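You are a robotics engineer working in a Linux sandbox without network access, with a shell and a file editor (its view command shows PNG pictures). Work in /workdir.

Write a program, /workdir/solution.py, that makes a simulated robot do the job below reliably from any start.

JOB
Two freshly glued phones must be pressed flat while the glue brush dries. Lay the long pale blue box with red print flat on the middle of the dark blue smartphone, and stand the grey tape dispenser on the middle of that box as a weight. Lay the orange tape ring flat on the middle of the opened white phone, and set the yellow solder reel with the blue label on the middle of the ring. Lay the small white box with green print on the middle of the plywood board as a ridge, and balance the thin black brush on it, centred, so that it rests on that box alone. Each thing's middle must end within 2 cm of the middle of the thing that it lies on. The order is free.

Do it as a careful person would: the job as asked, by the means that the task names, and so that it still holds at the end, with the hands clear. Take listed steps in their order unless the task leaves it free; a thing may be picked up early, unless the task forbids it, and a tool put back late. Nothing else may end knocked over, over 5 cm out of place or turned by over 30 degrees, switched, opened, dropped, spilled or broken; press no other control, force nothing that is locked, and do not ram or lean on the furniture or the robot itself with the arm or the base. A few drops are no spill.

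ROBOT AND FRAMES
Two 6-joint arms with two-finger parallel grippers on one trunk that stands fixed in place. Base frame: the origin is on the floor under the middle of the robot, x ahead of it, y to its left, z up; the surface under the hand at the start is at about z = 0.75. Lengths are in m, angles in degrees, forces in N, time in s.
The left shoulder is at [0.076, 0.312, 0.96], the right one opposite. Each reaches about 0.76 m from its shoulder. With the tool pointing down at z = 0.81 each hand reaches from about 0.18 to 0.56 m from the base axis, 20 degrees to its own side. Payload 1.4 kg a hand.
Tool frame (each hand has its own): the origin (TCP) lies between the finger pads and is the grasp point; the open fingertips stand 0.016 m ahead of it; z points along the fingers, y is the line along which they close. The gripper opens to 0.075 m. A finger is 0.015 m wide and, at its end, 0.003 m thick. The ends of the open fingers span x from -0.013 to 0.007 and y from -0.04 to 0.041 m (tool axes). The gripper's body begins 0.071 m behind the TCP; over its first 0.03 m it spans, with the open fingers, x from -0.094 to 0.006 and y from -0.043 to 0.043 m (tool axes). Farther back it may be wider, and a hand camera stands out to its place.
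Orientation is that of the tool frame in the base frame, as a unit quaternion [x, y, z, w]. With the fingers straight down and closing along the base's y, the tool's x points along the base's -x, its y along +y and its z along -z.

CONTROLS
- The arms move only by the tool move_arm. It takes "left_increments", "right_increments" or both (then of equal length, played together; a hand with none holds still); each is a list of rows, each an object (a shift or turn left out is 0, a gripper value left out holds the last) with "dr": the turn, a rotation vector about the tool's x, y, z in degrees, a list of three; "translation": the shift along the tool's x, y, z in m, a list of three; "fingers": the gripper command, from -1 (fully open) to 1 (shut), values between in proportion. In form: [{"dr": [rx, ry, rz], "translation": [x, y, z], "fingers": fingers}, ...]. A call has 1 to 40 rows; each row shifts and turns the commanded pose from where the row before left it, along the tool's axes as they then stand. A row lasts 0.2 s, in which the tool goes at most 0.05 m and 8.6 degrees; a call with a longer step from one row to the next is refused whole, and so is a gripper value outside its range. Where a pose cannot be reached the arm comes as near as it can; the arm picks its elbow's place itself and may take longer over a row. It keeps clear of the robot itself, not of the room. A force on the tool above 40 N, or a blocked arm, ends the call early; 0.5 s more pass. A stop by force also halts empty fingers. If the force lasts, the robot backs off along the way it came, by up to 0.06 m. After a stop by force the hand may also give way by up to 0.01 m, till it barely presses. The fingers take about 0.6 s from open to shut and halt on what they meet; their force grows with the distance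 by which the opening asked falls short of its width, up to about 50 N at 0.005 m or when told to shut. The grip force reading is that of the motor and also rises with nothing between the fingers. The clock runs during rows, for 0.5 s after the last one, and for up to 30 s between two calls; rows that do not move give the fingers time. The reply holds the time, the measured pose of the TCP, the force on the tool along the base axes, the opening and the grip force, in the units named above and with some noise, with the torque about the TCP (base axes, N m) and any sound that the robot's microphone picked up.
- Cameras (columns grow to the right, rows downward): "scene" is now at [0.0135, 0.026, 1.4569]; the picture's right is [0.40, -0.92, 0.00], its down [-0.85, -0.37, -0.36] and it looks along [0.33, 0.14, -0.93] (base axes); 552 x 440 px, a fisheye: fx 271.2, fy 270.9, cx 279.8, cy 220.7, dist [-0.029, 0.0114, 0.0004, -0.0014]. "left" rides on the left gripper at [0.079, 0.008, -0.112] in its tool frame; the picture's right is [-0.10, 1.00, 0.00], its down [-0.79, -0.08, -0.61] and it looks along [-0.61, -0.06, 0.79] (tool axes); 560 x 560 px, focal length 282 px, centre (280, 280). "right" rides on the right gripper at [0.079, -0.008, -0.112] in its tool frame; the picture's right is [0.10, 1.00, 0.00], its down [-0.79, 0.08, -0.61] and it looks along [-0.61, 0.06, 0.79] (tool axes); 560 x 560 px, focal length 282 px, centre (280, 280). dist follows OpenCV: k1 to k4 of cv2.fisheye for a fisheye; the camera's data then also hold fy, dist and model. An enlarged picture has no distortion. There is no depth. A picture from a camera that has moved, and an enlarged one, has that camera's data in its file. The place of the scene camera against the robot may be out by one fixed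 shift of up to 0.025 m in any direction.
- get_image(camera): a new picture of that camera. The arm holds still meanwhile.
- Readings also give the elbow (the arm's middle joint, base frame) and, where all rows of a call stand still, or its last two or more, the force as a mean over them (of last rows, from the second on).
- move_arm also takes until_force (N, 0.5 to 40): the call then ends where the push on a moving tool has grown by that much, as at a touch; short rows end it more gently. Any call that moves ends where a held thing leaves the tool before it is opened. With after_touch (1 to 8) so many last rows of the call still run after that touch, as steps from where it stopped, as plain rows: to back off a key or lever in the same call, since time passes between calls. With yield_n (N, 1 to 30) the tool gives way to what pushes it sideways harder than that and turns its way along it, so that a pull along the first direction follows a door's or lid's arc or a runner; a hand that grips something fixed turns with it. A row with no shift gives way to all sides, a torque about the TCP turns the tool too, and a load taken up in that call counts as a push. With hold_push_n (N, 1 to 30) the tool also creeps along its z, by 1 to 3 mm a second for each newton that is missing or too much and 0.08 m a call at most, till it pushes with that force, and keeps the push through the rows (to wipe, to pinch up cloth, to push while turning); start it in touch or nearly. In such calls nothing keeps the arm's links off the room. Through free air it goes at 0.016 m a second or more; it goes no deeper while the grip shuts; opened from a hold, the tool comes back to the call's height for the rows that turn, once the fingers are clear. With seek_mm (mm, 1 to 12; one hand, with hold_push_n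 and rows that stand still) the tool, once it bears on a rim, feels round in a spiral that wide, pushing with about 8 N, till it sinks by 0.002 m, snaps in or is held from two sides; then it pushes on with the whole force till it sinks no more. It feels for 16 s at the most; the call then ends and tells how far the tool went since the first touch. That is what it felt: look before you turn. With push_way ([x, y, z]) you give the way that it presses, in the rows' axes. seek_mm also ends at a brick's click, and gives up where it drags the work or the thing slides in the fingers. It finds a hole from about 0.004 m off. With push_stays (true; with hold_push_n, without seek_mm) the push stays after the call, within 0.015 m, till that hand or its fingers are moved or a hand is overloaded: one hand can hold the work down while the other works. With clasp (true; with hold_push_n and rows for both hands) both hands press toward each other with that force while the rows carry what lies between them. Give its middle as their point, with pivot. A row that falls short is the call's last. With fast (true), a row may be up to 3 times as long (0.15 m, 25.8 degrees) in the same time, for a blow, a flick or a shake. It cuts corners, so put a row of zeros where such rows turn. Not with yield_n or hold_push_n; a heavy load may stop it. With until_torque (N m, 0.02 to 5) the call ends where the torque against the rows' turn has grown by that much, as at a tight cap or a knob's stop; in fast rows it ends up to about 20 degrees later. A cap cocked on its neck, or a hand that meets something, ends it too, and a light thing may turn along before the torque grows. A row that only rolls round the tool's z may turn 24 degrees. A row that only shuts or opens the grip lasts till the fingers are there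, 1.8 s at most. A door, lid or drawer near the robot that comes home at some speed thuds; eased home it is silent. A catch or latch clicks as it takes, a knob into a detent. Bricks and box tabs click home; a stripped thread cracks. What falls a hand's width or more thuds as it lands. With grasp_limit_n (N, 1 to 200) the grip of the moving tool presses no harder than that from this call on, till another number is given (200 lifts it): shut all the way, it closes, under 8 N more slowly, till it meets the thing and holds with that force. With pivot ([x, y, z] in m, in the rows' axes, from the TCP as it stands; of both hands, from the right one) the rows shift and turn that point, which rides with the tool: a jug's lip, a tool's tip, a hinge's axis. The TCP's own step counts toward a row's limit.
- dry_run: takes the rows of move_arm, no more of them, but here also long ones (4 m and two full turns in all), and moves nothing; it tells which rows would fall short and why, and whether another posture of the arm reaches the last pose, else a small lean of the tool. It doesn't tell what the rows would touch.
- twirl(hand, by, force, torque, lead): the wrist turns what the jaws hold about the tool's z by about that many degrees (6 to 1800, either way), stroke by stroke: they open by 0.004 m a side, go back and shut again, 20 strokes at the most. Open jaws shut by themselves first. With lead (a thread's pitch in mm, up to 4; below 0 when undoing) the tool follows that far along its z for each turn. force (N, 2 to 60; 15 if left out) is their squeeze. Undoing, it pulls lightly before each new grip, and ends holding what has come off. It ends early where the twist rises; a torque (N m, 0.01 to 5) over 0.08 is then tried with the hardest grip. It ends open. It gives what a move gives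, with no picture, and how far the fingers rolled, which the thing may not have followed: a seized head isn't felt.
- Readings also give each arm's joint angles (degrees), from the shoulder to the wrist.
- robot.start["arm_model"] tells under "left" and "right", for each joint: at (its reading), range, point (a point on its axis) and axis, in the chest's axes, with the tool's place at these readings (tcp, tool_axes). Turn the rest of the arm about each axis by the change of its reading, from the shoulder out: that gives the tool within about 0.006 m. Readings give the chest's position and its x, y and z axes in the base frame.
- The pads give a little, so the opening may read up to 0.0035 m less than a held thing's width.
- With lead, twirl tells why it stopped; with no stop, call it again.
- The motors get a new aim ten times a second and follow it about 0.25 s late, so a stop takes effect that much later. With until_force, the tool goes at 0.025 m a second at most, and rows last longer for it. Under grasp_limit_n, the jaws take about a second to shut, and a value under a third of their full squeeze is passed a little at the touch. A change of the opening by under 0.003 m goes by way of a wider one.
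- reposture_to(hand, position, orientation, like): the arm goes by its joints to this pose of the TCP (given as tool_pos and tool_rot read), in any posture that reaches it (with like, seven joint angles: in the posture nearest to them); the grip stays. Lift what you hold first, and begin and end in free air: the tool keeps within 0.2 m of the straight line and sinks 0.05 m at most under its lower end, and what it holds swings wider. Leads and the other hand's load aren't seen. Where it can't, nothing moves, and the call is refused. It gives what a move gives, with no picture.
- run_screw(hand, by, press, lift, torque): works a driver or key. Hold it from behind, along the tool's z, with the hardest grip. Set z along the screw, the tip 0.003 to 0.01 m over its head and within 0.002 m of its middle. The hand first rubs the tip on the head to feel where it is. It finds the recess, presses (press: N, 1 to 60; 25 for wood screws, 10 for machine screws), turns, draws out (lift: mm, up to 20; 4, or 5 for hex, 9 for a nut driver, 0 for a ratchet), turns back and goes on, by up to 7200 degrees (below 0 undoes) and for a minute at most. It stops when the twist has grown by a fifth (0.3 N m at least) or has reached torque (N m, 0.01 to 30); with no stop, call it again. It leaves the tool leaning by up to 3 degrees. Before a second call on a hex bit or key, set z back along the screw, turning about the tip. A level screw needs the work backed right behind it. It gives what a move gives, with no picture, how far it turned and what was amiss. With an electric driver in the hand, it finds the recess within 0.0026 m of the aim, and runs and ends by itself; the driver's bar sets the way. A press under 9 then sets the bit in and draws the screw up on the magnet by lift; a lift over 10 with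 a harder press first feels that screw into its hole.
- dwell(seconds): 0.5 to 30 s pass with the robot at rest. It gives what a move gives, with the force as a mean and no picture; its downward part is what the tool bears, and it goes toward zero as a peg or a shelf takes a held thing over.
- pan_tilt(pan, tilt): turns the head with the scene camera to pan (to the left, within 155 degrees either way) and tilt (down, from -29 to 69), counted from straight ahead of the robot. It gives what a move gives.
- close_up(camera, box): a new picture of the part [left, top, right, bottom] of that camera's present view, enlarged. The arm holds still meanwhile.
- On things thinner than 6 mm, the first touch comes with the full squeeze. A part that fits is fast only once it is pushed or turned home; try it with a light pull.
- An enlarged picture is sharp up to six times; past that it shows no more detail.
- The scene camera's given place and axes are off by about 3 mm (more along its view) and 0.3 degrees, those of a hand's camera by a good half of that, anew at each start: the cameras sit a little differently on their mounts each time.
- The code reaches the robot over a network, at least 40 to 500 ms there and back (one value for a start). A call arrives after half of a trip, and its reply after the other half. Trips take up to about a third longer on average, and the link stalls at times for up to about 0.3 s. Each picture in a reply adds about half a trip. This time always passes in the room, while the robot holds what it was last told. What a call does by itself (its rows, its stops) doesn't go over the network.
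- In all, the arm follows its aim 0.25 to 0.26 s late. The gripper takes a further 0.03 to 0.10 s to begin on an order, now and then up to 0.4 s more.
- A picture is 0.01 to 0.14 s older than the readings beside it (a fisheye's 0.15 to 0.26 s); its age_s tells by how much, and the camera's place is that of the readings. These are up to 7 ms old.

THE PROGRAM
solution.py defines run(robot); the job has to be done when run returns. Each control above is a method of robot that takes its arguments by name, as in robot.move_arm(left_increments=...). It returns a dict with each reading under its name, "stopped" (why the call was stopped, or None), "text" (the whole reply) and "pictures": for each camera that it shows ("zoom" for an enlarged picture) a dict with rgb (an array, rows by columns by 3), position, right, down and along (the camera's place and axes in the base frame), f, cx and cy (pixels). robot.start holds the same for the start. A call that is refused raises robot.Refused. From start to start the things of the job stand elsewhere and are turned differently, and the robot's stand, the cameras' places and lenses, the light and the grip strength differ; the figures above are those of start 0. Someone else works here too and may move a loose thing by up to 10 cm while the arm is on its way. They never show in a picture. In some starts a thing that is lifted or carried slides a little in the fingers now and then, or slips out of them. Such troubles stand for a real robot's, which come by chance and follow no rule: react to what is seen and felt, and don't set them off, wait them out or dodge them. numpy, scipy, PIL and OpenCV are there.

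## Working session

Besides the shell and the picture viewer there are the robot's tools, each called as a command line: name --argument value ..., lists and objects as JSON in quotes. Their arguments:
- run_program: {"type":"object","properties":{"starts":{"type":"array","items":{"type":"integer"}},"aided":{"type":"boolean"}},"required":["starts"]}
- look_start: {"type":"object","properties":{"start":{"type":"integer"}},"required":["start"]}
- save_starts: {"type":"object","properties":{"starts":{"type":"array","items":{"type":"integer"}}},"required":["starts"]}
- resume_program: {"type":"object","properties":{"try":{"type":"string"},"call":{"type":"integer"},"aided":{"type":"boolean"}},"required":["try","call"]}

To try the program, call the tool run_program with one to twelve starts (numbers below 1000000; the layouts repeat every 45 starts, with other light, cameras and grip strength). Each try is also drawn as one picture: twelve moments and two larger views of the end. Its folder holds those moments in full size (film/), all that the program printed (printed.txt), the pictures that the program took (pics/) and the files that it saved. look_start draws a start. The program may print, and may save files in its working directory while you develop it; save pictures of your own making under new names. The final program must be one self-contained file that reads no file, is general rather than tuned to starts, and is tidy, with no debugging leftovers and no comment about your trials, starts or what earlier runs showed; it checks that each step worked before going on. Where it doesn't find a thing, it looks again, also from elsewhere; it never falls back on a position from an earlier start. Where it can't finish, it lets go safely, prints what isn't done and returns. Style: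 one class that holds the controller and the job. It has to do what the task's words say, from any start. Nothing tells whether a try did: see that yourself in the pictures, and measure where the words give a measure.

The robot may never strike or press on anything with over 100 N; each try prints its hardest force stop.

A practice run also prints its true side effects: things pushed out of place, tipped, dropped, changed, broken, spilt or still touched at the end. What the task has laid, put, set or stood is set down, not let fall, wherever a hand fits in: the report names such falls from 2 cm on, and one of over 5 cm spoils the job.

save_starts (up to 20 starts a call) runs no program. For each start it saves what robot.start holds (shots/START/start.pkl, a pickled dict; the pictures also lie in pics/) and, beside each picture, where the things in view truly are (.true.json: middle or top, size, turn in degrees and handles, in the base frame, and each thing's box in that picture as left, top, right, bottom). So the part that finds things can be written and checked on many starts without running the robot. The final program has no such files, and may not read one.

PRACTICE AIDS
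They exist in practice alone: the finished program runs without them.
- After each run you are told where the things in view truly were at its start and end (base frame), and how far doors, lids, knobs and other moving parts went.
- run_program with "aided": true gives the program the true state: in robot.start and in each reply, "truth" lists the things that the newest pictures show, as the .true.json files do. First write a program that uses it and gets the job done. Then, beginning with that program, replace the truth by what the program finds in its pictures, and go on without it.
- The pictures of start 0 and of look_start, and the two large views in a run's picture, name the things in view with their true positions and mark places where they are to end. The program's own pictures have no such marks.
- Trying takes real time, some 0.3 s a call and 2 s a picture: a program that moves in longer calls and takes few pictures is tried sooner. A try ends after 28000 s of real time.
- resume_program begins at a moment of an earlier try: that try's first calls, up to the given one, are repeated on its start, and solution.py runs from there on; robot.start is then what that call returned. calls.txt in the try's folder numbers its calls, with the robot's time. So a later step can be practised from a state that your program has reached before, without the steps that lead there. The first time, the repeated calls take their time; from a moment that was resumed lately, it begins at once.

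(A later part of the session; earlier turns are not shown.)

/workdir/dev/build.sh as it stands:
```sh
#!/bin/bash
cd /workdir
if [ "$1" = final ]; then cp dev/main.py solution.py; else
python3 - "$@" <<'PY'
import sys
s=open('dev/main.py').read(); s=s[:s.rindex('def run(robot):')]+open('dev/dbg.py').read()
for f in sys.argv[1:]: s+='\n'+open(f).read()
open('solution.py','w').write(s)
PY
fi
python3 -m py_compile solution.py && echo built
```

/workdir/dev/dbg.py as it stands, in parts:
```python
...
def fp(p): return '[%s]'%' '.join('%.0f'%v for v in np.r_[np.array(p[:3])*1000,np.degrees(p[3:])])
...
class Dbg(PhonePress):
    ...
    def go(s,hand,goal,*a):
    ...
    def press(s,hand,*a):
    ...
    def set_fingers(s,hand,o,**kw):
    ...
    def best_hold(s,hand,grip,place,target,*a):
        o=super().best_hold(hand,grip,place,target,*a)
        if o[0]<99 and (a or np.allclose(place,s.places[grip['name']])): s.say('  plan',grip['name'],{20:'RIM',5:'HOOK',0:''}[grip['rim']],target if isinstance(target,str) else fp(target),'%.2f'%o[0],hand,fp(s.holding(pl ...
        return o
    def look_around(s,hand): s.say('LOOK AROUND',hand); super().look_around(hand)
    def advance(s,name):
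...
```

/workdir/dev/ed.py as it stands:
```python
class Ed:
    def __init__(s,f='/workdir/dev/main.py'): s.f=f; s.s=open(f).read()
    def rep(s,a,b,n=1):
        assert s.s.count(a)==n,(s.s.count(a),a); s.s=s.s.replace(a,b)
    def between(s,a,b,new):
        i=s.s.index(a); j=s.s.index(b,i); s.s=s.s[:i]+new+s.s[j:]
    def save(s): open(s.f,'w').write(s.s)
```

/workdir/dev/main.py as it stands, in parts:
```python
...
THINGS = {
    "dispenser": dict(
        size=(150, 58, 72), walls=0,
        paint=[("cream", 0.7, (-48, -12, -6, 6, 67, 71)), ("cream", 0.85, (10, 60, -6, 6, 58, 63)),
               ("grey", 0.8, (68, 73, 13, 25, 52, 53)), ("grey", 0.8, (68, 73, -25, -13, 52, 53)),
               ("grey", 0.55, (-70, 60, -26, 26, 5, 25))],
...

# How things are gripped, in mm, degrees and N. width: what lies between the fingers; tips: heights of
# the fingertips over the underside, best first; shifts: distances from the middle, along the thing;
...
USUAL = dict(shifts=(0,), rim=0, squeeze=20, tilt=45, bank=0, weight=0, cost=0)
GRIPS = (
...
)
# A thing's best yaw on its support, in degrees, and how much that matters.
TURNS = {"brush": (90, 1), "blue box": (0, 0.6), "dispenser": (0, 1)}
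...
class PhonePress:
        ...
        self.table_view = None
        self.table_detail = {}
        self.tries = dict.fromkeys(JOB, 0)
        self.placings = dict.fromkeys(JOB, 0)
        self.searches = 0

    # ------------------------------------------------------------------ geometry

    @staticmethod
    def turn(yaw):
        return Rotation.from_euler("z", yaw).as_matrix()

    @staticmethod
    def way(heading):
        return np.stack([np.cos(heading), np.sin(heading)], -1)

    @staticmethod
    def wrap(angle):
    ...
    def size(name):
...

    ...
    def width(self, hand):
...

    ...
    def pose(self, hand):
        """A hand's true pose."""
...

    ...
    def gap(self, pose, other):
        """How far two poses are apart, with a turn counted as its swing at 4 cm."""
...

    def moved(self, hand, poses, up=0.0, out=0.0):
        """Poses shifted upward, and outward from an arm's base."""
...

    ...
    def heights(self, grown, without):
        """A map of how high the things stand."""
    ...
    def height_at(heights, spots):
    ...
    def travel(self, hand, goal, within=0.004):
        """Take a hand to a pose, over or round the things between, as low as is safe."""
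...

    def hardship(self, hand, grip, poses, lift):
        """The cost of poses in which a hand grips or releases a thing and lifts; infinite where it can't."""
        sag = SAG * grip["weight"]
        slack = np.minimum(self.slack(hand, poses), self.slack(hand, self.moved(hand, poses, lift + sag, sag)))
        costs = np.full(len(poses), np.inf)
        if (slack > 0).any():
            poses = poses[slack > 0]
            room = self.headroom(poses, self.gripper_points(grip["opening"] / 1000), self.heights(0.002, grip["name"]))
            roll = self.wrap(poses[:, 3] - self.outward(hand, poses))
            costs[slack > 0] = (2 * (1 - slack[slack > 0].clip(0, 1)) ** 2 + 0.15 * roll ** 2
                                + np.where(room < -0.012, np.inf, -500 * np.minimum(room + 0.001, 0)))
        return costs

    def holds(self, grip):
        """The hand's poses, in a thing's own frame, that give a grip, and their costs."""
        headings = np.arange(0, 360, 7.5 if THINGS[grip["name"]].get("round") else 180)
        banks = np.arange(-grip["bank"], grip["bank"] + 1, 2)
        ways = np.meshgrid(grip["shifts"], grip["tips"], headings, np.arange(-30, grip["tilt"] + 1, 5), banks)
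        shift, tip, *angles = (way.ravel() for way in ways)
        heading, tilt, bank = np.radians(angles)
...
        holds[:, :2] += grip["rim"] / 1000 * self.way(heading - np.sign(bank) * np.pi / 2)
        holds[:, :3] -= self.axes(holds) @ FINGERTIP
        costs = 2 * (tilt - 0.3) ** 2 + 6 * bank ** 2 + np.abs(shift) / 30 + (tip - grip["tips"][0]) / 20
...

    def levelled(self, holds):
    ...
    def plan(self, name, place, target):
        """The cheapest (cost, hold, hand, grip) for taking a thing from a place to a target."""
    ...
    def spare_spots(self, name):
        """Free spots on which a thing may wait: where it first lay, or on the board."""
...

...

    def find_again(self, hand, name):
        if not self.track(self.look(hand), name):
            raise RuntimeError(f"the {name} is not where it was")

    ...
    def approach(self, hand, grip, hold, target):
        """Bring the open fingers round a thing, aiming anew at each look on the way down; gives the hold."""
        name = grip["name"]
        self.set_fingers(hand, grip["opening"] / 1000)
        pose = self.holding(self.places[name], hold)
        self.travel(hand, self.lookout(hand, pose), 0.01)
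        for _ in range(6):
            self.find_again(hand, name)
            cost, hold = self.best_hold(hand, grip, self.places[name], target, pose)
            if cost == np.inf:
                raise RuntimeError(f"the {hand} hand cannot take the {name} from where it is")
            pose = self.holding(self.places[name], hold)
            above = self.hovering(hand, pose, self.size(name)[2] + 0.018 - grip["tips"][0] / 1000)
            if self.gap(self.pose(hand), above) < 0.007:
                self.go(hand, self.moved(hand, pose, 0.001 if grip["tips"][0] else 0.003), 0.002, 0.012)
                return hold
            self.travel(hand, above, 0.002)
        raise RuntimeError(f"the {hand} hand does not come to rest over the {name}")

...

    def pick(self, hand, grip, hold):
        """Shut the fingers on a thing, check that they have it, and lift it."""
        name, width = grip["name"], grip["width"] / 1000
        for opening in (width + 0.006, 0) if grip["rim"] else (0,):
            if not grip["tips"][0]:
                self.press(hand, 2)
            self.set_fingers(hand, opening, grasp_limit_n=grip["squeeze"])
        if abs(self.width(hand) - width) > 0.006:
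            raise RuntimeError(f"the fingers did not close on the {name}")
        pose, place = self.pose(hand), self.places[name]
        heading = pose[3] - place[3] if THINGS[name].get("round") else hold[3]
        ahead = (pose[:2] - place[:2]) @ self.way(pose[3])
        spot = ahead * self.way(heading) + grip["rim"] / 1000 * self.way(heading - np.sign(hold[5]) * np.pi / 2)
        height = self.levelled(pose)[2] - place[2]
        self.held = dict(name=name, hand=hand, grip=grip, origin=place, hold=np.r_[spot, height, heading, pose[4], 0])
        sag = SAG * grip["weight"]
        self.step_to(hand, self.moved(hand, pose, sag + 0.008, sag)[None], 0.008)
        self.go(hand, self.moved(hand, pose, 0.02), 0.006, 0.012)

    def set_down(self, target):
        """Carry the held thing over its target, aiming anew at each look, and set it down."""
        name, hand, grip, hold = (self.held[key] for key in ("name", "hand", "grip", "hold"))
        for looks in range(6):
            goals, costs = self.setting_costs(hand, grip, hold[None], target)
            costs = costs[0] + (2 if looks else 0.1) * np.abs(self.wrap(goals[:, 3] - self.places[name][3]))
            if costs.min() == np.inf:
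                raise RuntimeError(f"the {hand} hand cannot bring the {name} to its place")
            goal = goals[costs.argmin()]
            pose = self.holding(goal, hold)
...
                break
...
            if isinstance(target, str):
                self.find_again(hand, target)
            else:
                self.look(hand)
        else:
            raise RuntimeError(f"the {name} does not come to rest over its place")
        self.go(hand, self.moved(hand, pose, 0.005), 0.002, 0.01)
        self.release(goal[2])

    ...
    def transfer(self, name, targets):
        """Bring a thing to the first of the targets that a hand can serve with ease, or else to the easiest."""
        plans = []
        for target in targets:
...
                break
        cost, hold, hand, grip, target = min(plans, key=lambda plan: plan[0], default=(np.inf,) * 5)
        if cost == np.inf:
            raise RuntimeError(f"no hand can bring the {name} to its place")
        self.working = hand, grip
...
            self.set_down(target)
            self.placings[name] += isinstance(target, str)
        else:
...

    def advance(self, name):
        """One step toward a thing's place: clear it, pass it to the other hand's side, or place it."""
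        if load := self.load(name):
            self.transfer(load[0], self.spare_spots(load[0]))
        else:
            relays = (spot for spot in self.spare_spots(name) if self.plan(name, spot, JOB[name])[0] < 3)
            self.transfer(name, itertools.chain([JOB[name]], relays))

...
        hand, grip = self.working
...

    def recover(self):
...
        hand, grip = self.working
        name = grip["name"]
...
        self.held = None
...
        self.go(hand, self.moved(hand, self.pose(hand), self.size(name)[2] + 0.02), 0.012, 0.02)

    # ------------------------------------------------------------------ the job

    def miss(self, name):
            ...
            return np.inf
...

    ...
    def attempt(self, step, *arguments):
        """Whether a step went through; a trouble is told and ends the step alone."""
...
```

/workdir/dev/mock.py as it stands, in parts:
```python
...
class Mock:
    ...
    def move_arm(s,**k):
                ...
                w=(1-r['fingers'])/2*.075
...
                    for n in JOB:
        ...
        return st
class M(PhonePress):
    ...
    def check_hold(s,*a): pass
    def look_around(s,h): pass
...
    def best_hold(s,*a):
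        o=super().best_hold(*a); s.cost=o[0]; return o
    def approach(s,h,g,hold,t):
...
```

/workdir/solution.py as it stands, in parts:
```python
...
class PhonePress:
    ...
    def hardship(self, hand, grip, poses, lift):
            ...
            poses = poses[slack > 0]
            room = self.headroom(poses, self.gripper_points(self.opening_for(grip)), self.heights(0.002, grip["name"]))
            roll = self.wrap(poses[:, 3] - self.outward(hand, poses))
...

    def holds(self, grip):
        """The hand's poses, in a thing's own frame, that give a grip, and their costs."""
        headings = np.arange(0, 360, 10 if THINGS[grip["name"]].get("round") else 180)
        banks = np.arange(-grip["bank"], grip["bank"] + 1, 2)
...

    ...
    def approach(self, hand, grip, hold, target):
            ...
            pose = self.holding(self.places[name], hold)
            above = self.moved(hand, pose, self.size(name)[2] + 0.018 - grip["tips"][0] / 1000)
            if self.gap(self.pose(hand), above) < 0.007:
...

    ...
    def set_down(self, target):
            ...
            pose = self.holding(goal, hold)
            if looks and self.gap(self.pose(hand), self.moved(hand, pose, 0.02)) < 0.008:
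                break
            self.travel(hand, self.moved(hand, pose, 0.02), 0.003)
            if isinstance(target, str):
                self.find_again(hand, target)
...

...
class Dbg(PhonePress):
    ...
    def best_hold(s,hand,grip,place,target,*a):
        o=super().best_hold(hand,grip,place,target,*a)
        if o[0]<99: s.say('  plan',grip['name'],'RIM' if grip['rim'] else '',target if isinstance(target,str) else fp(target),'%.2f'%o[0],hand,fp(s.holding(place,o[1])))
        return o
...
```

```bash
cd /workdir; for s in 0 6 41 8; do cut -c1-180 runs/016_start$s/dbg.txt | grep -v "SURVEY\|miss\|go .*220 480\|go .*240 -360"; echo; done
```

```text
 10   5.4    errs dispenser(0 0) reel(-13 -2) blue box(1 0) white box(1 -1) smartphone(-0 2) white phone(1 0) board(-2 -1) ring(2 0) brush(-4 -1) TRUE {}
 10   5.4 ADVANCE ring [769 81 750 177]
 10   5.4   plan ring RIM white phone 5.11 left [738 82 773 287 45 43]
 10   5.4   plan ring  white phone 0.72 left [386 -5 778 320 45 0]
 10   5.4   plan ring  white phone 0.05 right [389 -13 779 30 25 0]
 10   5.4   plan ring RIM white phone 0.65 right [399 -31 777 30 25 1]
 10   5.4   plan ring RIM [393 -11 759 0] 4.91 left [738 82 773 287 45 43]
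 11  30.1     fingers 25 -> 24.8 0.1 [0 0 0 0 0 0]
 15  37.1     go left [729 85 863 -73 45 43] off [-0 -2 -3 -1 -0 -0] calls 4 slack 1.1 F [-5.9  0.7  1.6]
 16  37.1   look left 101 12 [ 0.6 -2.5  1.4] [ -1.5 -14.6   9.5] DIFFER
 16  37.1    track ring True stay 1.88 seen 0.99 best 1.88 [0 1 0 0]   (2 0)
 16  37.1   plan ring RIM [393 -11 759 0] 5.31 left [738 81 773 287 45 45]
 18  41.3     go left [738 81 803 -73 45 45] off [0 -1 1 -0 -0 0] calls 2 slack 0.7 F [-16.7   4.    4.6]
 19  41.3   look left 71 71 [ 0.6 -2.5  1.3] [ -2.5 -15.5   8.5] 
 19  41.3    track ring True stay 1.78 seen 1.00 best 1.78 [0 0 0 0]   (2 0)
 19  41.3   plan ring RIM [393 -11 759 0] 5.27 left [738 81 773 287 45 45]
 20  44.2     go left [738 81 776 287 45 45] off [1 0 -1 -0 -0 -0] calls 1 slack 0.6 F [-11.6   1.7   2.8]
 21  44.2    PEEK down tip [750.4  75.5 765.9] [-73.   44.9  45. ] ring [766.8  81.1 756. ] rel [-0.6 17.3 -9.9]
 22  46.8     press [1 1 -4 1 2 2] F [ 0.2 -0.6  2.2]
 23  46.8    PEEK pressed tip [751.2  76.  762.5] [-72.   46.4  46.6] ring [766.8  81.1 756. ] rel [-0.1 16.4 -6.5]
 24  48.7     fingers 16 -> 16.4 0.0 [-1 1 -3 -0 -0 -0]
 25  48.7    PEEK closed tip [749.9  76.7 759.5] [-72.   46.4  46.4] ring [767.8  81.1 756. ] rel [ 1.3 18.4 -3.5]
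 26  51.3     press [0 -1 -1 1 2 2] F [ 1.8 -0.5  2.4]
 27  53.2     fingers 0 -> 0.2 35.1 [-2 1 -6 -1 -1 -0]
 28  53.2    PEEK closed tip [748.4  77.  752.5] [-71.7  47.2  47.8] ring [777.8  83.1 756. ] rel [ 3.4 29.9  3.5]
 28  53.2 TROUBLE RuntimeError('the fingers did not close on the ring')
 29  55.2     fingers 25 -> 24.7 0.0 [7 1 9 2 2 3]
 32  58.9     go left [743 84 802 -70 49 50] off [1 -0 5 -0 0 -0] calls 3 slack 1.1 F [14.7 -3.9 -4.5]
 33  60.3     go left [744 84 869 -70 49 50] off [-0 1 -1 0 0 0] calls 1 slack 1.1 F [ 0.8 -0.8 -2.1]
 42  67.3    track ring True stay 0.57 seen 1.00 best 1.10 [9 1 0 -17] MOVED [19 3 0 0] search 1.87 1.00 [19 3 0 0] (2 0)
 42  67.3    errs dispenser(0 1) reel(-13 -1) blue box(1 1) white box(1 -0) smartphone(-0 2) white phone(1 0) board(-2 -1) ring(2 1) brush(-3 -1) TRUE {}
 42  67.3 ADVANCE ring [788 84 750 177]
 42  67.3   plan ring  white phone 0.63 left [386 -5 778 320 45 0]
 42  67.3   plan ring  white phone 0.05 right [389 -13 779 30 25 0]
 42  67.3   plan ring RIM white phone 0.65 right [399 -31 777 30 25 1]
 42  67.3   plan ring  white phone 0.63 left [391 -95 778 320 45 0]
 42  67.3   plan ring  white phone 0.04 right [394 -103 779 30 25 0]
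 42  67.3   plan ring RIM white phone 0.64 right [401 -122 777 20 25 1]
 42  67.3   plan ring  white phone 0.63 left [381 84 778 320 45 0]
 42  67.3   plan ring  white phone 0.06 right [384 76 779 30 25 0]
 42  67.3   plan ring RIM white phone 0.66 right [395 59 777 30 25 1]
 42  67.3 TROUBLE RuntimeError('no hand can bring the ring to its place')
 48  67.3    errs dispenser(0 1) reel(-13 -1) blue box(1 1) white box(1 -0) smartphone(-0 2) white phone(1 0) board(-2 -1) ring(2 1) brush(-3 -1) TRUE {}
 48  67.3 ADVANCE ring [788 84 750 177]
 48  67.3   plan ring  white phone 0.63 left [386 -5 778 320 45 0]
 48  67.3   plan ring  white phone 0.05 right [389 -13 779 30 25 0]
 48  67.3   plan ring RIM white phone 0.65 right [399 -31 777 30 25 1]
 48  67.3   plan ring  white phone 0.63 left [391 -95 778 320 45 0]
 48  67.3   plan ring  white phone 0.04 right [394 -103 779 30 25 0]
 48  67.3   plan ring RIM white phone 0.64 right [401 -122 777 20 25 1]
 48  67.3   plan ring  white phone 0.63 left [381 84 778 320 45 0]
 48  67.3   plan ring  white phone 0.06 right [384 76 779 30 25 0]
 48  67.3   plan ring RIM white phone 0.66 right [395 59 777 30 25 1]
 48  67.3 TROUBLE RuntimeError('no hand can bring the ring to its place')
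 54  67.3    errs dispenser(0 1) reel(-13 -1) blue box(1 1) white box(1 -0) smartphone(-0 2) white phone(1 0) board(-2 -1) ring(2 1) brush(-3 -1) TRUE {}
 54  67.3 ADVANCE ring [788 84 750 177]
 54  67.3   plan ring  white phone 0.63 left [386 -5 778 320 45 0]
 54  67.3   plan ring  white phone 0.05 right [389 -13 779 30 25 0]
 54  67.3   plan ring RIM white phone 0.65 right [399 -31 777 30 25 1]
 54  67.3   plan ring  white phone 0.63 left [391 -95 778 320 45 0]
 54  67.3   plan ring  white phone 0.04 right [394 -103 779 30 25 0]
 54  67.3   plan ring RIM white phone 0.64 right [401 -122 777 20 25 1]
 54  67.3   plan ring  white phone 0.63 left [381 84 778 320 45 0]
 54  67.3   plan ring  white phone 0.06 right [384 76 779 30 25 0]
 54  67.3   plan ring RIM white phone 0.66 right [395 59 777 30 25 1]
 54  67.3 TROUBLE RuntimeError('no hand can bring the ring to its place')
 60  67.3    errs dispenser(0 1) reel(-13 -1) blue box(1 1) white box(1 -0) smartphone(-0 2) white phone(1 0) board(-2 -1) ring(2 1) brush(-3 -1) TRUE {}
 60  67.3 ADVANCE ring [788 84 750 177]
 60  67.3   plan ring  white phone 0.63 left [386 -5 778 320 45 0]
 60  67.3   plan ring  white phone 0.05 right [389 -13 779 30 25 0]
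 60  67.3   plan ring RIM white phone 0.65 right [399 -31 777 30 25 1]
 60  67.3   plan ring  white phone 0.63 left [391 -95 778 320 45 0]
 60  67.3   plan ring  white phone 0.04 right [394 -103 779 30 25 0]
 60  67.3   plan ring RIM white phone 0.64 right [401 -122 777 20 25 1]
 60  67.3   plan ring  white phone 0.63 left [381 84 778 320 45 0]
 60  67.3   plan ring  white phone 0.06 right [384 76 779 30 25 0]
 60  67.3   plan ring RIM white phone 0.66 right [395 59 777 30 25 1]
 60  67.3 TROUBLE RuntimeError('no hand can bring the ring to its place')
 66  67.3    errs dispenser(0 1) reel(-13 -1) blue box(1 1) white box(1 -0) smartphone(-0 2) white phone(1 0) board(-2 -1) ring(2 1) brush(-3 -1) TRUE {}
 66  67.3 ADVANCE ring [788 84 750 177]
 66  67.3   plan ring  white phone 0.63 left [386 -5 778 320 45 0]
 66  67.3   plan ring  white phone 0.05 right [389 -13 779 30 25 0]
 66  67.3   plan ring RIM white phone 0.65 right [399 -31 777 30 25 1]
 66  67.3   plan ring  white phone 0.63 left [391 -95 778 320 45 0]
 66  67.3   plan ring  white phone 0.04 right [394 -103 779 30 25 0]
 66  67.3   plan ring RIM white phone 0.64 right [401 -122 777 20 25 1]
 66  67.3   plan ring  white phone 0.63 left [381 84 778 320 45 0]
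 66  67.3   plan ring  white phone 0.06 right [384 76 779 30 25 0]
 66  67.3   plan ring RIM white phone 0.66 right [395 59 777 30 25 1]
 66  67.3 TROUBLE RuntimeError('no hand can bring the ring to its place')
 72  67.3    errs dispenser(0 1) reel(-13 -1) blue box(1 1) white box(1 -0) smartphone(-0 2) white phone(1 0) board(-2 -1) ring(2 1) brush(-3 -1) TRUE {}
 72  67.3 ADVANCE ring [788 84 750 177]
 72  67.3   plan ring  white phone 0.63 left [386 -5 778 320 45 0]
 72  67.3   plan ring  white phone 0.05 right [389 -13 779 30 25 0]
 72  67.3   plan ring RIM white phone 0.65 right [399 -31 777 30 25 1]
 72  67.3   plan ring  white phone 0.63 left [391 -95 778 320 45 0]
 72  67.3   plan ring  white phone 0.04 right [394 -103 779 30 25 0]
 72  67.3   plan ring RIM white phone 0.64 right [401 -122 777 20 25 1]
 72  67.3   plan ring  white phone 0.63 left [381 84 778 320 45 0]
 72  67.3   plan ring  white phone 0.06 right [384 76 779 30 25 0]
 72  67.3   plan ring RIM white phone 0.66 right [395 59 777 30 25 1]
 72  67.3 TROUBLE RuntimeError('no hand can bring the ring to its place')
 78  67.3    errs dispenser(0 1) reel(-13 -1) blue box(1 1) white box(1 -0) smartphone(-0 2) white phone(1 0) board(-2 -1) ring(2 1) brush(-3 -1) TRUE {}
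 78  67.3 ADVANCE ring [788 84 750 177]
 78  67.3   plan ring  white phone 0.63 left [386 -5 778 320 45 0]
 78  67.3   plan ring  white phone 0.05 right [389 -13 779 30 25 0]
 78  67.3   plan ring RIM white phone 0.65 right [399 -31 777 30 25 1]
 78  67.3   plan ring  white phone 0.63 left [391 -95 778 320 45 0]
 78  67.3   plan ring  white phone 0.04 right [394 -103 779 30 25 0]
 78  67.3   plan ring RIM white phone 0.64 right [401 -122 777 20 25 1]
 78  67.3   plan ring  white phone 0.63 left [381 84 778 320 45 0]
 78  67.3   plan ring  white phone 0.06 right [384 76 779 30 25 0]
 78  67.3   plan ring RIM white phone 0.66 right [395 59 777 30 25 1]
 78  67.3 TROUBLE RuntimeError('no hand can bring the ring to its place')
 84  67.3    errs dispenser(0 0) reel(-13 -2) blue box(1 0) white box(1 -1) smartphone(-0 2) white phone(1 0) board(-2 -1) ring(2 0) brush(-3 -1) TRUE {}

 12   9.8    errs dispenser(4 0) reel(-15 -1) blue box(2 1) white box(0 1) smartphone(-0 0) white phone(0 0) board(-2 -1) ring(1 -0) brush(-4 -0) TRUE {}
 12   9.8 ADVANCE ring [723 40 750 -3]
 12   9.8   plan ring RIM white phone 2.97 left [695 36 772 297 45 31]
 12   9.8   plan ring RIM white phone 5.18 right [704 17 773 337 45 43]
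 13  34.1     fingers 25 -> 24.5 0.0 [0 -1 -0 -0 -1 -0]
 16  40.4     go left [686 40 862 -63 45 31] off [3 -3 6 0 1 1] calls 3 slack 1.1 F [-11.3   5.1   0.9]
 17  40.4   look left 119 7 [-0.2  3.3  0.4] [ -2.9  12.2 -10.4] DIFFER
 17  40.4    track ring True stay 1.82 seen 1.00 best 1.82 [0 0 0 3]   (1 -0)
 17  40.4   plan ring RIM white phone 2.94 left [695 36 772 297 45 31]
 21  47.5     go left [695 36 802 -63 45 31] off [-1 1 -3 -0 -1 0] calls 4 slack 0.9 F [-13.3   6.1   2.3]
 22  47.5   look left 79 79 [-0.1  3.3  0.2] [ -3.7  11.3 -11.2] 
 22  47.5    track ring True stay 1.75 seen 1.00 best 1.75 [0 0 0 0]   (1 -0)
 22  47.5   plan ring RIM white phone 2.96 left [695 36 772 297 45 31]
 24  51.8     go left [695 36 775 297 45 31] off [0 0 1 -0 -0 0] calls 2 slack 0.9 F [-5.7  2.4  1.7]
 25  51.8    PEEK down tip [706.   30.9 764.7] [-62.9  44.9  31.2] ring [722.6  40.3 756. ] rel [-0.8 19.1 -8.7]
 26  54.6     press [1 -1 -4 1 1 1] F [ 5.4 -2.2  2.3]
 27  54.6    PEEK pressed tip [707.2  29.8 760.5] [-62.1  46.4  32.2] ring [722.6  40.3 756. ] rel [-2.1 18.5 -4.5]
 28  56.8     fingers 16 -> 16.0 0.2 [-1 -0 -2 -0 0 -0]
 29  56.8    PEEK closed tip [706.3  29.5 758.7] [-62.3  46.8  32.1] ring [722.6  40.3 756. ] rel [-2.  19.5 -2.7]
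 30  59.6     press [-0 0 -1 1 1 1] F [ 2.  -1.2  4.7]
 31  61.5     fingers 0 -> 6.6 23.8 [3 -2 3 1 1 1]
 32  61.5    PEEK closed tip [708.9  27.8 760.7] [-61.   49.1  33.7] ring [723.6  43.3 768. ] rel [-6.4 20.4  7.3]
 36  67.8     go left [698 33 791 -61 49 34] off [-3 -1 -2 -0 -1 -1] calls 3 slack 1.3 F [-3.4  2.6 -0.5]
 37  67.8    PEEK lifted tip [706.   27.2 778.4] [-61.4  48.4  33. ] ring [720.6  44.3 783. ] rel [-8.  21.1  4.6]
 38  70.0     go left [695 33 825 -61 48 33] off [1 1 -1 0 0 0] calls 1 slack 1.3 F [ 7.6 -3.7 -3.9]
 40  74.1     go left [502 -149 825 -58 49 0] off [3 2 0 0 -0 1] calls 2 slack 2.2 F [ 3.7 -3.4 -2.3]
 44  79.0     go left [502 -149 800 -58 49 0] off [1 0 1 0 0 -0] calls 4 slack 2.3 F [ 0.3 -1.3 -0.4]
 45  79.0   look left 41 41 [1.4 3.3 0.2] [ -1.9  15.9 -11.4] 
 45  79.0    track white phone True stay 1.87 seen 0.85 best 1.88 [2 -3 0 0]   (0 0)
 47  82.8     go left [502 -149 785 302 49 0] off [-0 0 -1 -0 0 0] calls 2 slack 2.4 F [ 2.3 -1.6  2.5]
 48  82.8    PEEK over tip [ 507.6 -157.2  771.8] [-58.1  49.2   0.2] ring [ 522.6 -139.7  766. ] rel [-6.9 22.  -5.8]
 49  85.6     press [0 -3 -5 -0 2 0] F [ 2.1 -2.9  4.3]
 50  87.6     fingers 25 -> 24.7 0.0 [2 0 2 0 0 0]
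 52  90.3     go left [505 -151 814 -58 51 1] off [-1 -1 0 -0 -0 -0] calls 2 slack 2.6 F [ 3.8 -3.  -2. ]
 53  91.9     go left [503 -151 826 -58 51 0] off [2 -0 3 0 1 0] calls 1 slack 2.5 F [-1.9  0.6 -1.3]
 62  98.3    track ring True stay 1.19 seen 1.00 best 1.83 [-4 8 0 -3] MOVED [-4 8 0 -3]  (-1 -0)
 62  98.3    errs dispenser(4 0) reel(-15 -1) blue box(2 1) white box(0 1) smartphone(0 0) white phone(1 0) board(-2 -1) ring(-1 -0) brush(-4 -0) TRUE {'ring': 6}

 11   7.1    errs dispenser(-5 1) reel(-13 -1) blue box(-1 0) white box(1 -1) smartphone(-2 1) white phone(1 1) board(0 -1) ring(0 1) brush(1 -2) TRUE {}
 11   7.1 ADVANCE ring [687 -19 750 270]
 11   7.1   plan ring RIM white phone 2.60 left [674 5 772 370 45 -27]
 11   7.1   plan ring RIM white phone 1.90 right [674 -41 771 350 45 19]
 12  29.4     fingers 25 -> 25.4 0.0 [-1 -0 -0 0 -0 -0]
 16  36.0     go right [665 -45 861 -10 45 19] off [-1 3 -7 -0 -0 -0] calls 4 slack 1.0 F [5.1 2.4 0. ]
 17  36.0   look right 93 74 [ 2.1 -1.9 -0.6] [-16.    2.9   7.3] 
 17  36.0    track ring True stay 1.90 seen 0.88 best 1.90 [0 0 0 0]   (0 1)
 17  36.0   plan ring RIM white phone 3.29 right [674 -44 772 350 45 29]
 20  40.7     go right [674 -44 802 -10 45 29] off [2 0 1 0 -0 0] calls 3 slack 0.7 F [-13.8  -4.7   1.7]
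 21  40.7   look right 39 37 [ 2.1 -1.8 -0.1] [-17.2   4.4   8.2] 
 21  40.7    track ring True stay 1.65 seen 0.85 best 1.65 [0 0 0 0]   (0 1)
 21  40.7   plan ring RIM white phone 2.94 right [674 -44 772 350 45 29]
 23  44.0     go right [674 -44 775 350 45 29] off [-1 -0 -1 0 0 -0] calls 2 slack 0.7 F [-0.4 -0.7  1. ]
 24  44.0    PEEK down tip [683.2 -38.9 761.9] [-10.   45.1  29. ] ring [687.3 -19.6 756. ] rel [ 0.7 19.7 -5.9]
 25  46.3     press [1 -0 -4 1 1 1] F [3.8 1.6 3.2]
 26  46.3    PEEK pressed tip [684.3 -39.  758.6] [-9.4 46.5 29.6] ring [687.3 -19.6 756. ] rel [-0.2 19.7 -2.6]
 27  48.2     fingers 16 -> 15.7 0.0 [-0 -1 -2 -0 -0 -0]
 28  48.2    PEEK closed tip [683.8 -39.6 756.6] [-9.5 46.2 29.5] ring [687.3 -19.6 756. ] rel [ 0.1 20.4 -0.6]
 29  50.6     press [0 0 -1 0 1 1] F [1.2 1.5 2.4]
 30  52.1     fingers 0 -> 7.9 32.9 [3 1 3 0 1 1]
 31  52.1    PEEK closed tip [687.4 -38.9 758.9] [-8.6 48.3 30.6] ring [689.3 -17.6 766. ] rel [-1.3 21.4  7.1]
 35  57.1     go right [677 -44 790 -9 48 31] off [-3 -2 -2 -0 -1 -0] calls 3 slack 1.1 F [ 2.8  0.9 -2.1]
 36  57.1    PEEK lifted tip [684.1 -41.2 777.1] [-9.1 47.6 30.2] ring [685.3 -19.6 782. ] rel [-2.2 21.5  4.9]
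 37  58.9     go right [673 -46 810 -9 48 30] off [1 2 5 1 1 1] calls 1 slack 1.2 F [-0.9  0.1 -0.6]
 38  60.8     go right [615 -67 810 1 48 0] off [4 -1 0 0 -0 0] calls 1 slack 2.3 F [10.7  4.5 -3. ]
 42  64.7     go right [615 -67 799 1 48 0] off [2 1 3 -0 1 0] calls 4 slack 2.4 F [1.3 0.6 0.9]
 43  64.7   look right 22 22 [ 1.2 -1.9 -0.4] [-15.3   3.3   4.7] 
 43  64.7    track white phone False stay 0.85 seen 0.97 best 0.89 [-2 -6 0 2]  search 1.13 0.60 [45 5 0 95] (1 1)
 43  64.7 TROUBLE RuntimeError('the white phone is not where it was')
 44  69.9     fingers 25 -> 24.9 0.1 [-1 -0 -1 -0 -0 -0]
 46  72.4     go right [618 -67 829 1 49 -1] off [3 0 10 -0 1 1] calls 2 slack 2.2 F [ 9.7  5.8 -1.8]
 55  78.1    track ring True stay 0.53 seen 1.00 best 1.09 [-10 6 0 3] MOVED [-0 5 -20 -9] search 1.83 1.00 [-0 5 -20 -9] (-1 -0)
 55  78.1    errs dispenser(-4 2) reel(-13 -1) blue box(-1 0) white box(2 -1) smartphone(-1 1) white phone(2 1) board(1 -1) ring(0 0) brush(2 -2) TRUE {'ring': 8}

 11   6.6    errs dispenser(10 5) reel(-16 -1) blue box(1 1) white box(-1 0) smartphone(-1 1) white phone(0 -0) board(0 0) ring(1 -0) brush(-1 -1) TRUE {}
 11   6.6 ADVANCE ring [707 64 750 90]
 11   6.6   plan ring RIM white phone 4.90 right [688 40 773 340 45 43]
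 12  27.9     fingers 25 -> 25.2 0.1 [0 0 1 -0 0 0]
 15  33.2     go right [680 35 863 -20 45 43] off [4 0 5 0 0 0] calls 3 slack 1.1 F [-12.7  -7.4   1.7]
 16  33.2   look right 119 48 [1.3 1.3 0.8] [ -6.  -14.7  -5.2] 
 16  33.2    track ring True stay 1.93 seen 1.00 best 1.93 [0 0 0 3]   (1 -0)
 16  33.2   plan ring RIM white phone 6.12 right [688 39 773 340 45 45]
 19  37.6     go right [688 39 803 -20 45 45] off [1 0 0 -0 0 0] calls 3 slack 0.3 F [ 9.2  3.8 -0.8]
 20  37.6   look right 33 32 [1.2 1.2 0.9] [ -5.5 -15.9  -6.4] 
 20  37.6    track ring True stay 1.49 seen 1.00 best 1.49 [0 0 0 0]   (1 -0)
 20  37.6   plan ring RIM white phone 6.08 right [688 39 773 340 45 45]
 23  41.3     go right [688 39 776 340 45 45] off [0 1 0 0 0 0] calls 3 slack 0.2 F [-13.5  -8.7   4.2]
 24  41.3    PEEK down tip [700.4  46.2 767.2] [-20.   45.1  45.2] ring [706.4  64.3 756. ] rel [ -0.6  19.1 -11.2]
 25  43.4     press [-1 0 -6 1 1 1] F [8.6 4.7 0.7]
 26  43.4    PEEK pressed tip [700.   46.3 761.6] [-19.   46.3  46.1] ring [706.4  64.3 756. ] rel [ 0.2 19.1 -5.6]
 27  44.9     fingers 16 -> 15.8 0.0 [-1 -1 -3 -0 0 0]
 28  44.9    PEEK closed tip [699.1  45.3 758.5] [-19.   46.3  46.1] ring [706.4  64.3 756. ] rel [ 0.7 20.4 -2.5]
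 29  47.0     press [1 -0 -1 1 2 2] F [6.6 3.3 1.1]
 30  48.5     fingers 0 -> 0.0 42.2 [-3 -1 -6 -1 -1 -0]
 31  48.5    PEEK closed tip [696.7  44.7 751.1] [-18.4  47.2  47.3] ring [719.4  86.3 756. ] rel [ 8.4 46.7  4.9]
 31  48.5 TROUBLE RuntimeError('the fingers did not close on the ring')
 32  50.0     fingers 25 -> 25.2 0.1 [2 6 10 2 2 2]
 35  53.0     go right [687 45 801 -17 49 49] off [1 -1 3 0 0 -0] calls 3 slack 0.8 F [11.3  7.1 -4.5]
 36  54.2     go right [688 44 821 -17 49 49] off [1 3 4 1 1 1] calls 1 slack 0.8 F [ 6.3  4.6 -3.3]
 45  59.5    track ring True stay 0.49 seen 1.00 best 0.84 [10 10 0 17] MOVED [13 22 0 180] search 1.89 1.00 [13 22 0 180] (1 -0)
 45  59.5    errs dispenser(10 5) reel(-16 -1) blue box(1 1) white box(-1 0) smartphone(-1 0) white phone(0 -0) board(0 0) ring(1 -0) brush(-1 -1) TRUE {}
 45  59.5 ADVANCE ring [720 86 750 270]
 45  59.5   plan ring  white phone 0.11 right [394 -73 779 20 30 0]
 45  59.5   plan ring RIM white phone 0.71 right [401 -92 777 20 30 1]
 45  59.5   plan ring RIM [399 -71 759 0] 2.13 left [695 77 771 310 45 23]
 46  64.7     fingers 25 -> 25.1 0.0 [-0 -0 0 0 -0 -0]
 49  70.1     go left [685 80 861 -50 45 23] off [-1 0 -1 0 -0 0] calls 3 slack 1.1 F [-15.4   5.7  -0.8]
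 50  70.1   look left 121 0 [2.3 3.9 0.6] [ -6.7  -4.1 -15.5] DIFFER
 50  70.1    track ring True stay 1.85 seen 1.00 best 1.85 [0 0 0 0]   (1 -0)
 50  70.1   plan ring RIM [399 -71 759 0] 1.93 left [695 77 771 310 45 19]
 53  74.3     go left [695 77 801 -50 45 19] off [1 -0 -1 0 0 -0] calls 3 slack 1.0 F [ 0.2 -1.   1.2]
 54  74.3   look left 59 59 [2.  3.9 0.4] [ -7.2  -7.5 -15.3] 
 54  74.3    track ring True stay 1.81 seen 1.00 best 1.81 [0 0 0 0]   (1 -0)
 54  74.3   plan ring RIM [399 -71 759 0] 1.78 left [695 77 771 310 45 19]
 57  78.3     go left [695 77 774 310 45 19] off [0 0 -1 -0 0 -0] calls 3 slack 1.1 F [-0.1  0.9  0.2]
 58  78.3    PEEK down tip [705.   73.3 760.3] [-50.   45.1  18.9] ring [719.4  86.3 756. ] rel [-0.8 19.4 -4.3]
 59  80.3     press [-1 1 -4 0 1 1] F [ 6.8 -1.3  5.2]
 60  80.3    PEEK pressed tip [704.6  73.7 756.3] [-49.7  45.8  19.4] ring [719.4  86.3 756. ] rel [-0.1 19.4 -0.3]
 61  81.8     fingers 16 -> 16.0 0.5 [-0 -0 -1 -0 0 0]
 62  81.8    PEEK closed tip [704.3  73.5 755.5] [-49.8  46.1  19.6] ring [719.4  86.3 756. ] rel [-0.1 19.8  0.5]
 63  83.9     press [-0 0 -1 0 1 0] F [ 4.6 -0.7  5.1]
 64  85.3     fingers 0 -> 9.5 18.8 [1 -2 2 0 1 1]
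 65  85.3    PEEK closed tip [705.7  70.9 756.4] [-49.7  47.5  20.4] ring [718.4  88.3 760. ] rel [-5.  21.   3.6]
 69  89.7     go left [696 75 789 -50 47 20] off [-1 1 -1 -0 -1 -0] calls 3 slack 1.4 F [ 8.9 -3.  -2.5]
 70  89.7    PEEK lifted tip [704.1  72.3 775.3] [-49.9  46.9  20.1] ring [716.4  90.3 779. ] rel [-5.9 21.   3.7]
 71  91.2     go left [694 77 815 -50 47 20] off [-1 0 -2 0 0 0] calls 1 slack 1.3 F [-1.4  0.4 -1.5]
 74  96.6     go left [379 -79 815 -50 47 0] off [0 0 1 -0 0 0] calls 3 slack 4.5 F [ 3.6 -3.  -1.7]
 76  98.5     go left [379 -79 798 -50 47 0] off [1 -0 -0 0 0 -0] calls 2 slack 4.5 F [ 0.4 -0.5  3.3]
 77  98.5   look left 28 0 [4.  2.4 0.4] [ -2.1   5.8 -13.5] DIFFER
 79 101.2     go left [379 -79 798 -50 47 0] off [1 -0 1 -0 -0 -0] calls 2 slack 4.6 F [-5.3  5.9  1.4]
 80 101.2   look left 31 31 [4.4 1.6 0.5] [ -3.1   7.  -13.1] 
 82 104.0     go left [379 -79 783 -50 47 0] off [-0 -1 1 -0 0 -0] calls 2 slack 4.6 F [-2.4  1.5  2.9]
 83 104.0    PEEK over tip [385.4 -87.1 771.3] [-50.   47.6  -0.1] ring [398.4 -73.7 768. ] rel [-2.  18.6 -3.3]
 84 106.1     press [2 -3 -2 0 2 -0] F [-0.3 -0.1  4.9]
 85 107.3     fingers 25 -> 24.9 0.0 [-1 2 -5 0 -0 0]
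 87 109.2     go left [380 -81 809 -50 49 -0] off [-0 3 -2 0 -1 0] calls 2 slack 4.5 F [-2.   0.9 -4.7]
 88 110.4     go left [379 -78 822 -49 49 0] off [0 -1 -1 0 0 0] calls 1 slack 4.5 F [ 0.2  0.  -2.7]
 97 115.8    errs dispenser(10 5) reel(-15 -1) blue box(1 1) white box(-0 0) smartphone(-0 0) white phone(1 -0) board(0 0) ring(0 -0) brush(-1 -1) TRUE {}
 97 115.8 ADVANCE ring [399 -75 759 270]
 97 115.8   plan ring  white phone 0.11 right [394 -77 779 380 30 0]
 97 115.8   plan ring RIM white phone 0.71 right [401 -96 777 380 30 1]
 98 119.6     fingers 72 -> 71.7 0.1 [0 -0 0 0 -0 -0]
100 123.2     go right [394 -77 869 20 30 0] off [-3 -3 -3 -1 -1 0] calls 2 slack 4.5 F [-1.6 -1.9  0.7]
101 123.2   look right 82 81 [ 1.5  1.6 -0.8] [ -8.8 -10.9  -3.5] 
101 123.2    track ring True stay 1.93 seen 1.00 best 1.93 [1 0 0 -3]   (0 -0)
101 123.2   plan ring  white phone 0.11 right [394 -77 779 380 30 0]
103 126.3     go right [394 -77 806 20 30 0] off [1 -0 -1 0 0 -0] calls 2 slack 4.5 F [-1.6 -0.4  0.5]
104 126.3   look right 41 42 [ 1.4  1.4 -0.5] [-9.3 -9.8 -3.6] 
104 126.3    track ring True stay 1.92 seen 1.00 best 1.92 [2 1 0 0]   (0 -0)
104 126.3   plan ring  white phone 0.11 right [394 -77 779 380 30 0]
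106 129.1     go right [394 -77 780 380 30 0] off [0 -0 -0 0 0 -0] calls 2 slack 4.5 F [-0.5  0.6  3.2]
107 129.1    PEEK down tip [399.1 -75.1 764.8] [20.1 30.  -0. ] ring [399.  -74.7 765. ] rel [0.  0.4 0.2]
108 131.8     fingers 0 -> 50.9 16.0 [0 -0 0 0 -0 0]
109 131.8    PEEK closed tip [399.1 -75.2 764.8] [20.1 29.9 -0. ] ring [399.  -74.7 765. ] rel [0.1 0.5 0.2]
112 135.1     go right [394 -77 800 20 30 -0] off [0 -0 1 -0 0 -0] calls 2 slack 4.5 F [-2.4 -1.6 -1.6]
113 135.1    PEEK lifted tip [399.3 -75.5 786.1] [20.1 30.  -0. ] ring [399.  -74.7 786. ] rel [-0.   0.9 -0.1]
115 139.0     go right [617 -160 798 20 30 0] off [0 1 1 -0 -0 -0] calls 2 slack 1.3 F [-10.8  -1.8   0.3]
116 139.0   look right 87 87 [ 2.   1.2 -0.7] [ -8.5 -10.2  -3.8] 
116 139.0    track white phone True stay 1.70 seen 0.80 best 1.66 [-4 1 0 -1]   (1 -0)
120 143.6     go right [617 -160 783 20 30 0] off [-1 -1 -3 0 -0 0] calls 4 slack 1.4 F [ 1.1  0.4 -0.3]
121 143.6    PEEK over tip [ 620.5 -158.8  765.1] [20.6 29.7  0.1] ring [ 619.  -157.7  766. ] rel [-1.   1.5  0.9]
122 145.7     press [3 2 -5 -0 2 -0] F [8.1 0.9 3.6]
123 146.9     fingers 72 -> 72.2 0.1 [-2 -1 -1 0 -1 0]
125 149.1     go right [616 -160 806 21 31 0] off [0 -0 2 -0 0 -0] calls 2 slack 1.4 F [-4.1 -1.6 -2.2]
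126 150.2     go right [616 -160 832 20 31 -0] off [1 0 -0 0 0 0] calls 1 slack 1.2 F [ 3.6  1.3 -2.2]
134 153.8    errs dispenser(11 4) reel(-15 -1) blue box(2 0) white box(-0 -0) smartphone(0 0) white phone(2 -1) board(1 0) ring(-0 0) brush(-1 -1) TRUE {'ring': 2}
```

```bash
cd /workdir; cat > /tmp/e2.py <<'EOF'
import sys; sys.path.insert(0,'/workdir/dev')
from ed import Ed
e=Ed()
e.between("# How things are gripped,","# A thing's best yaw",'''# How things are gripped, in mm, degrees and N. width: what lies between the fingers; tips: heights of
# the fingertips over the underside, best first; shifts: distances from the middle, along the thing;
# rim: the distance from the middle, across it; tilt, bank: the most; cost: of choosing this grip.
# A ring too far for the usual grip is pinched by its wall; one farther still is first hooked nearer.
USUAL = dict(shifts=(0,), rim=0, squeeze=20, tilt=45, bank=0, weight=0, cost=0)
GRIPS = (
    dict(USUAL, name="ring", width=52, opening=72, tips=(3,)),
    dict(USUAL, name="ring", width=10, opening=25, tips=(0,), rim=20, bank=39, cost=0.6),
    dict(USUAL, name="ring", width=0, opening=0, tips=(8,), rim=5, bank=57, cost=1.5),
    dict(USUAL, name="reel", width=52, opening=72, tips=(3,), squeeze=25, weight=1),
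    dict(USUAL, name="white box", width=40, opening=60, tips=(6, 12), shifts=(0, -18, 18), tilt=40),
    dict(USUAL, name="brush", width=10, opening=30, tips=(0,), shifts=(0, 15, 30), tilt=40),
    dict(USUAL, name="blue box", width=50, opening=70, tips=(5, 11), shifts=(0, -20, 20)),
    dict(USUAL, name="dispenser", width=58, opening=75, tips=(13, 18), squeeze=200, weight=6),
)
''')
e.between('''    @staticmethod
    def opening_for(grip):''','''    def hardship(''','')
e.s=e.s.replace("self.opening_for(grip)",'grip["opening"] / 1000')
e.rep('''        height = tip / 1000 + 0.004 * np.abs(np.sin(tilt)) + (grip["opening"] / 1000 / 2 + 0.003) * np.abs(np.sin(bank))
        holds = np.c_[shift / 1000, 0 * shift, height, heading, tilt, bank]
''','''        height = tip + 4 * np.abs(np.sin(tilt)) + (grip["opening"] / 2 + 3) * np.abs(np.sin(bank))
        holds = np.c_[shift / 1000, 0 * shift, height / 1000, heading, tilt, bank]
''')
e.rep('''        return holds, costs + grip["cost"]
''','''        straining = np.maximum(np.abs(bank) - np.radians(grip["bank"] - 9), 0) * (grip["bank"] > 0)
        return holds, costs + grip["cost"] + 60 * straining ** 2
''')
e.rep('''headings = np.arange(0, 360, 10 if THINGS''','''headings = np.arange(0, 360, 7.5 if THINGS''')
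e.rep('''    def find_again(self, hand, name):''','''    def hovering(self, hand, pose, up):
        """A pose over the given one; higher where a tilt brings the camera low."""
        return self.moved(hand, pose, up + 0.11 * max(pose[4] - 0.6, 0))

    def find_again(self, hand, name):''')
e.rep('''above = self.moved(hand, pose, self.size(name)[2] + 0.018''','''above = self.hovering(hand, pose, self.size(name)[2] + 0.018''')
e.rep('''            if looks and self.gap(self.pose(hand), self.moved(hand, pose, 0.02)) < 0.008:
                break
            self.travel(hand, self.moved(hand, pose, 0.02), 0.003)
''','''            above = self.hovering(hand, pose, 0.02)
            if looks and self.gap(self.pose(hand), above) < 0.008:
                break
            self.travel(hand, above, 0.003)
''')
e.rep('''    def pick(self, hand, grip, hold):''','''    def draw_in(self, hand):
        """Draw what lies under the shut fingertips a little nearer."""
        self.press(hand, 1)
        self.go(hand, self.moved(hand, self.pose(hand), 0, -0.016), 0.006, 0.006)
        self.go(hand, self.moved(hand, self.pose(hand), 0.03), 0.012, 0.012)

    def pick(self, hand, grip, hold):''')
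e.between('''        plans = []
        for target in targets:''','''    def advance(self''','''        plans = []
        for target in targets:
            cost, *plan = self.plan(name, self.places[name], target)
            plans.append((cost + (0 if isinstance(target, str) else 1.2), *plan, target))
            if cost < 3:
                break
        cost, hold, hand, grip, target = min(plans, key=lambda plan: plan[0], default=(np.inf,) * 5)
        if cost == np.inf:
            raise RuntimeError(f"no hand can bring the {name} to its place")
        self.working = hand, grip
        hold = self.approach(hand, grip, hold, target)
        if grip["width"]:
            self.pick(hand, grip, hold)
            self.set_down(target)
            self.placings[name] += isinstance(target, str)
        else:
            self.draw_in(hand)

''')
e.between('''    def recover(self):''','''    # ------------------------------------------------------------------ the job''','''    def still_held(self):
        hand, grip = self.working
        return self.held is not None and self.width(hand) > grip["width"] / 1000 - 0.006

    def recover(self):
        """After a trouble: set down what is still held, back where it was if possible, and lift the hand clear."""
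        hand, grip = self.working
        name = grip["name"]
        for spot in [self.held["origin"], *self.spare_spots(name)] if self.held else []:
            if self.still_held():
                self.attempt(self.set_down, spot)
        if self.still_held():
            level = float(self.height_at(self.heights(0.015, name), self.places[name]))
            self.attempt(self.go, hand, self.moved(hand, self.pose(hand), level + 0.005 - self.places[name][2]))
            self.attempt(self.release, level)
        self.held = None
        self.set_fingers(hand, max(grip["opening"] / 1000, self.width(hand)))
        self.go(hand, self.moved(hand, self.pose(hand), self.size(name)[2] + 0.02), 0.012, 0.02)

''')
e.save()
e=Ed('/workdir/dev/dbg.py')
e.rep("'RIM' if grip['rim'] else ''","{20:'RIM',5:'HOOK',0:''}[grip['rim']]")
e.rep("if o[0]<99:","if o[0]<99 and (a or np.allclose(place,s.places[grip['name']])):")
e.save()
e=Ed('/workdir/dev/mock.py')
e.rep("    def look_around(s,h): pass\n","""    def look_around(s,h): pass
    def draw_in(s,h):
        s.out.append('HOOK %s'%fp(s.pose(h))); super().draw_in(h); s.places['ring']=s.moved(h,s.places['ring'],0,-.016)
""")
e.rep("if w==0:","if w==0 and P.working:")
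e.save()
EOF
python3 /tmp/e2.py; cd dev; time python3 mock.py "[0,6,44,34,39,41,8,32,40,2,36,18]" | cut -c1-100; python3 mock.py "[0,6,44,41,8]" "[0.01,-0.044,0.023,-0.0025,-0.0155,0.0085]" | cut -c1-130
```

```text
0 rig l45 RIM35 5.3|rel r25 0.0|whx r15 0.3|brh r15 0.3|blx l25 0.6|dir l35 0.5 w0.1 
6 rig l45 RIM33 3.6|rel r15 0.0|whx l30 0.2|brh r15 0.1|blx l15 0.5|dir l25 0.4 w0.5 
44 rig l45 RIM31 3.1|rel r15 0.0|whx l30 0.2|brh r15 0.1|blx l15 0.5|dir l15 0.4 w0.5 
34 rig l45 RIM27 2.6|rel r15 0.0|whx r15 0.4|brh r15 0.3|blx r40 0.5|dir l25 0.4 w0.5 
39 rig>SPOT l45 RIM25 2.5|rig r35 0.2|rel r35 0.2|whx r20 0.4|brh r15 0.3|blx l30 1.0|dir l35 0.3 w0
41 rig r45 RIM23 2.2|rel r40 0.3|whx r25 0.4|brh r35 0.7|blx l30 0.8|dir l35 0.5 w0.2 
8 rig>SPOT l45 RIM23 2.1|rig r30 0.1|rel r35 0.2|whx r15 0.4|brh r15 0.3|blx l35 0.9|dir l40 0.4 w0.
32 rig l45 RIM19 1.9|rel r15 0.0|whx r15 0.3|brh r15 0.3|blx l15 0.4|dir l25 0.4 w0.5 
40 rig r45 RIM9 1.3|rel r35 0.2|whx r15 0.4|brh r15 0.3|blx l35 0.8|dir l40 0.4 w0.5 
2 rig r45 0.7|rel r25 0.0|whx r15 0.5|brh r15 0.4|blx l30 0.5|dir l35 0.6 w0.4 
36 rig r45 RIM21 2.0|rel r25 0.0|whx r15 0.4|brh r15 0.3|blx l30 0.7|dir l35 0.6 w0.5 
18 rig r45 0.7|rel r25 0.0|whx r15 0.4|brh r15 0.3|blx l25 0.6|dir l35 0.4 w0.1 
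0 rig l45 RIM37 6.1|rel r30 0.1|whx r15 0.3|brh r15 0.3|blx l30 0.7|dir l30 0.6 w0.1 
6 rig l45 RIM33 3.9|rel r15 0.0|whx l25 0.1|brh r15 0.1|blx l15 0.5|dir l25 0.4 w0.3 
44 rig l45 RIM31 3.4|rel r20 0.0|whx l30 0.2|brh r15 0.1|blx l15 0.5|dir l20 0.4 w0.5 
41 rig r45 RIM29 3.0|rel r40 0.3|whx r30 0.4|brh r35 0.8|blx l30 0.9|dir l35 0.4 w0.3 
8 rig>SPOT l45 RIM25 2.3|rig r35 0.2|rel r40 0.3|whx r15 0.4|brh r15 0.3|blx l35 0.9|dir l40 0.4 w0.5 
real	1m4.415s
user	1m1.619s
sys	0m2.104s
```

```bash
cd /workdir; dev/build.sh dev/x_ring.py
```

```text
built
```

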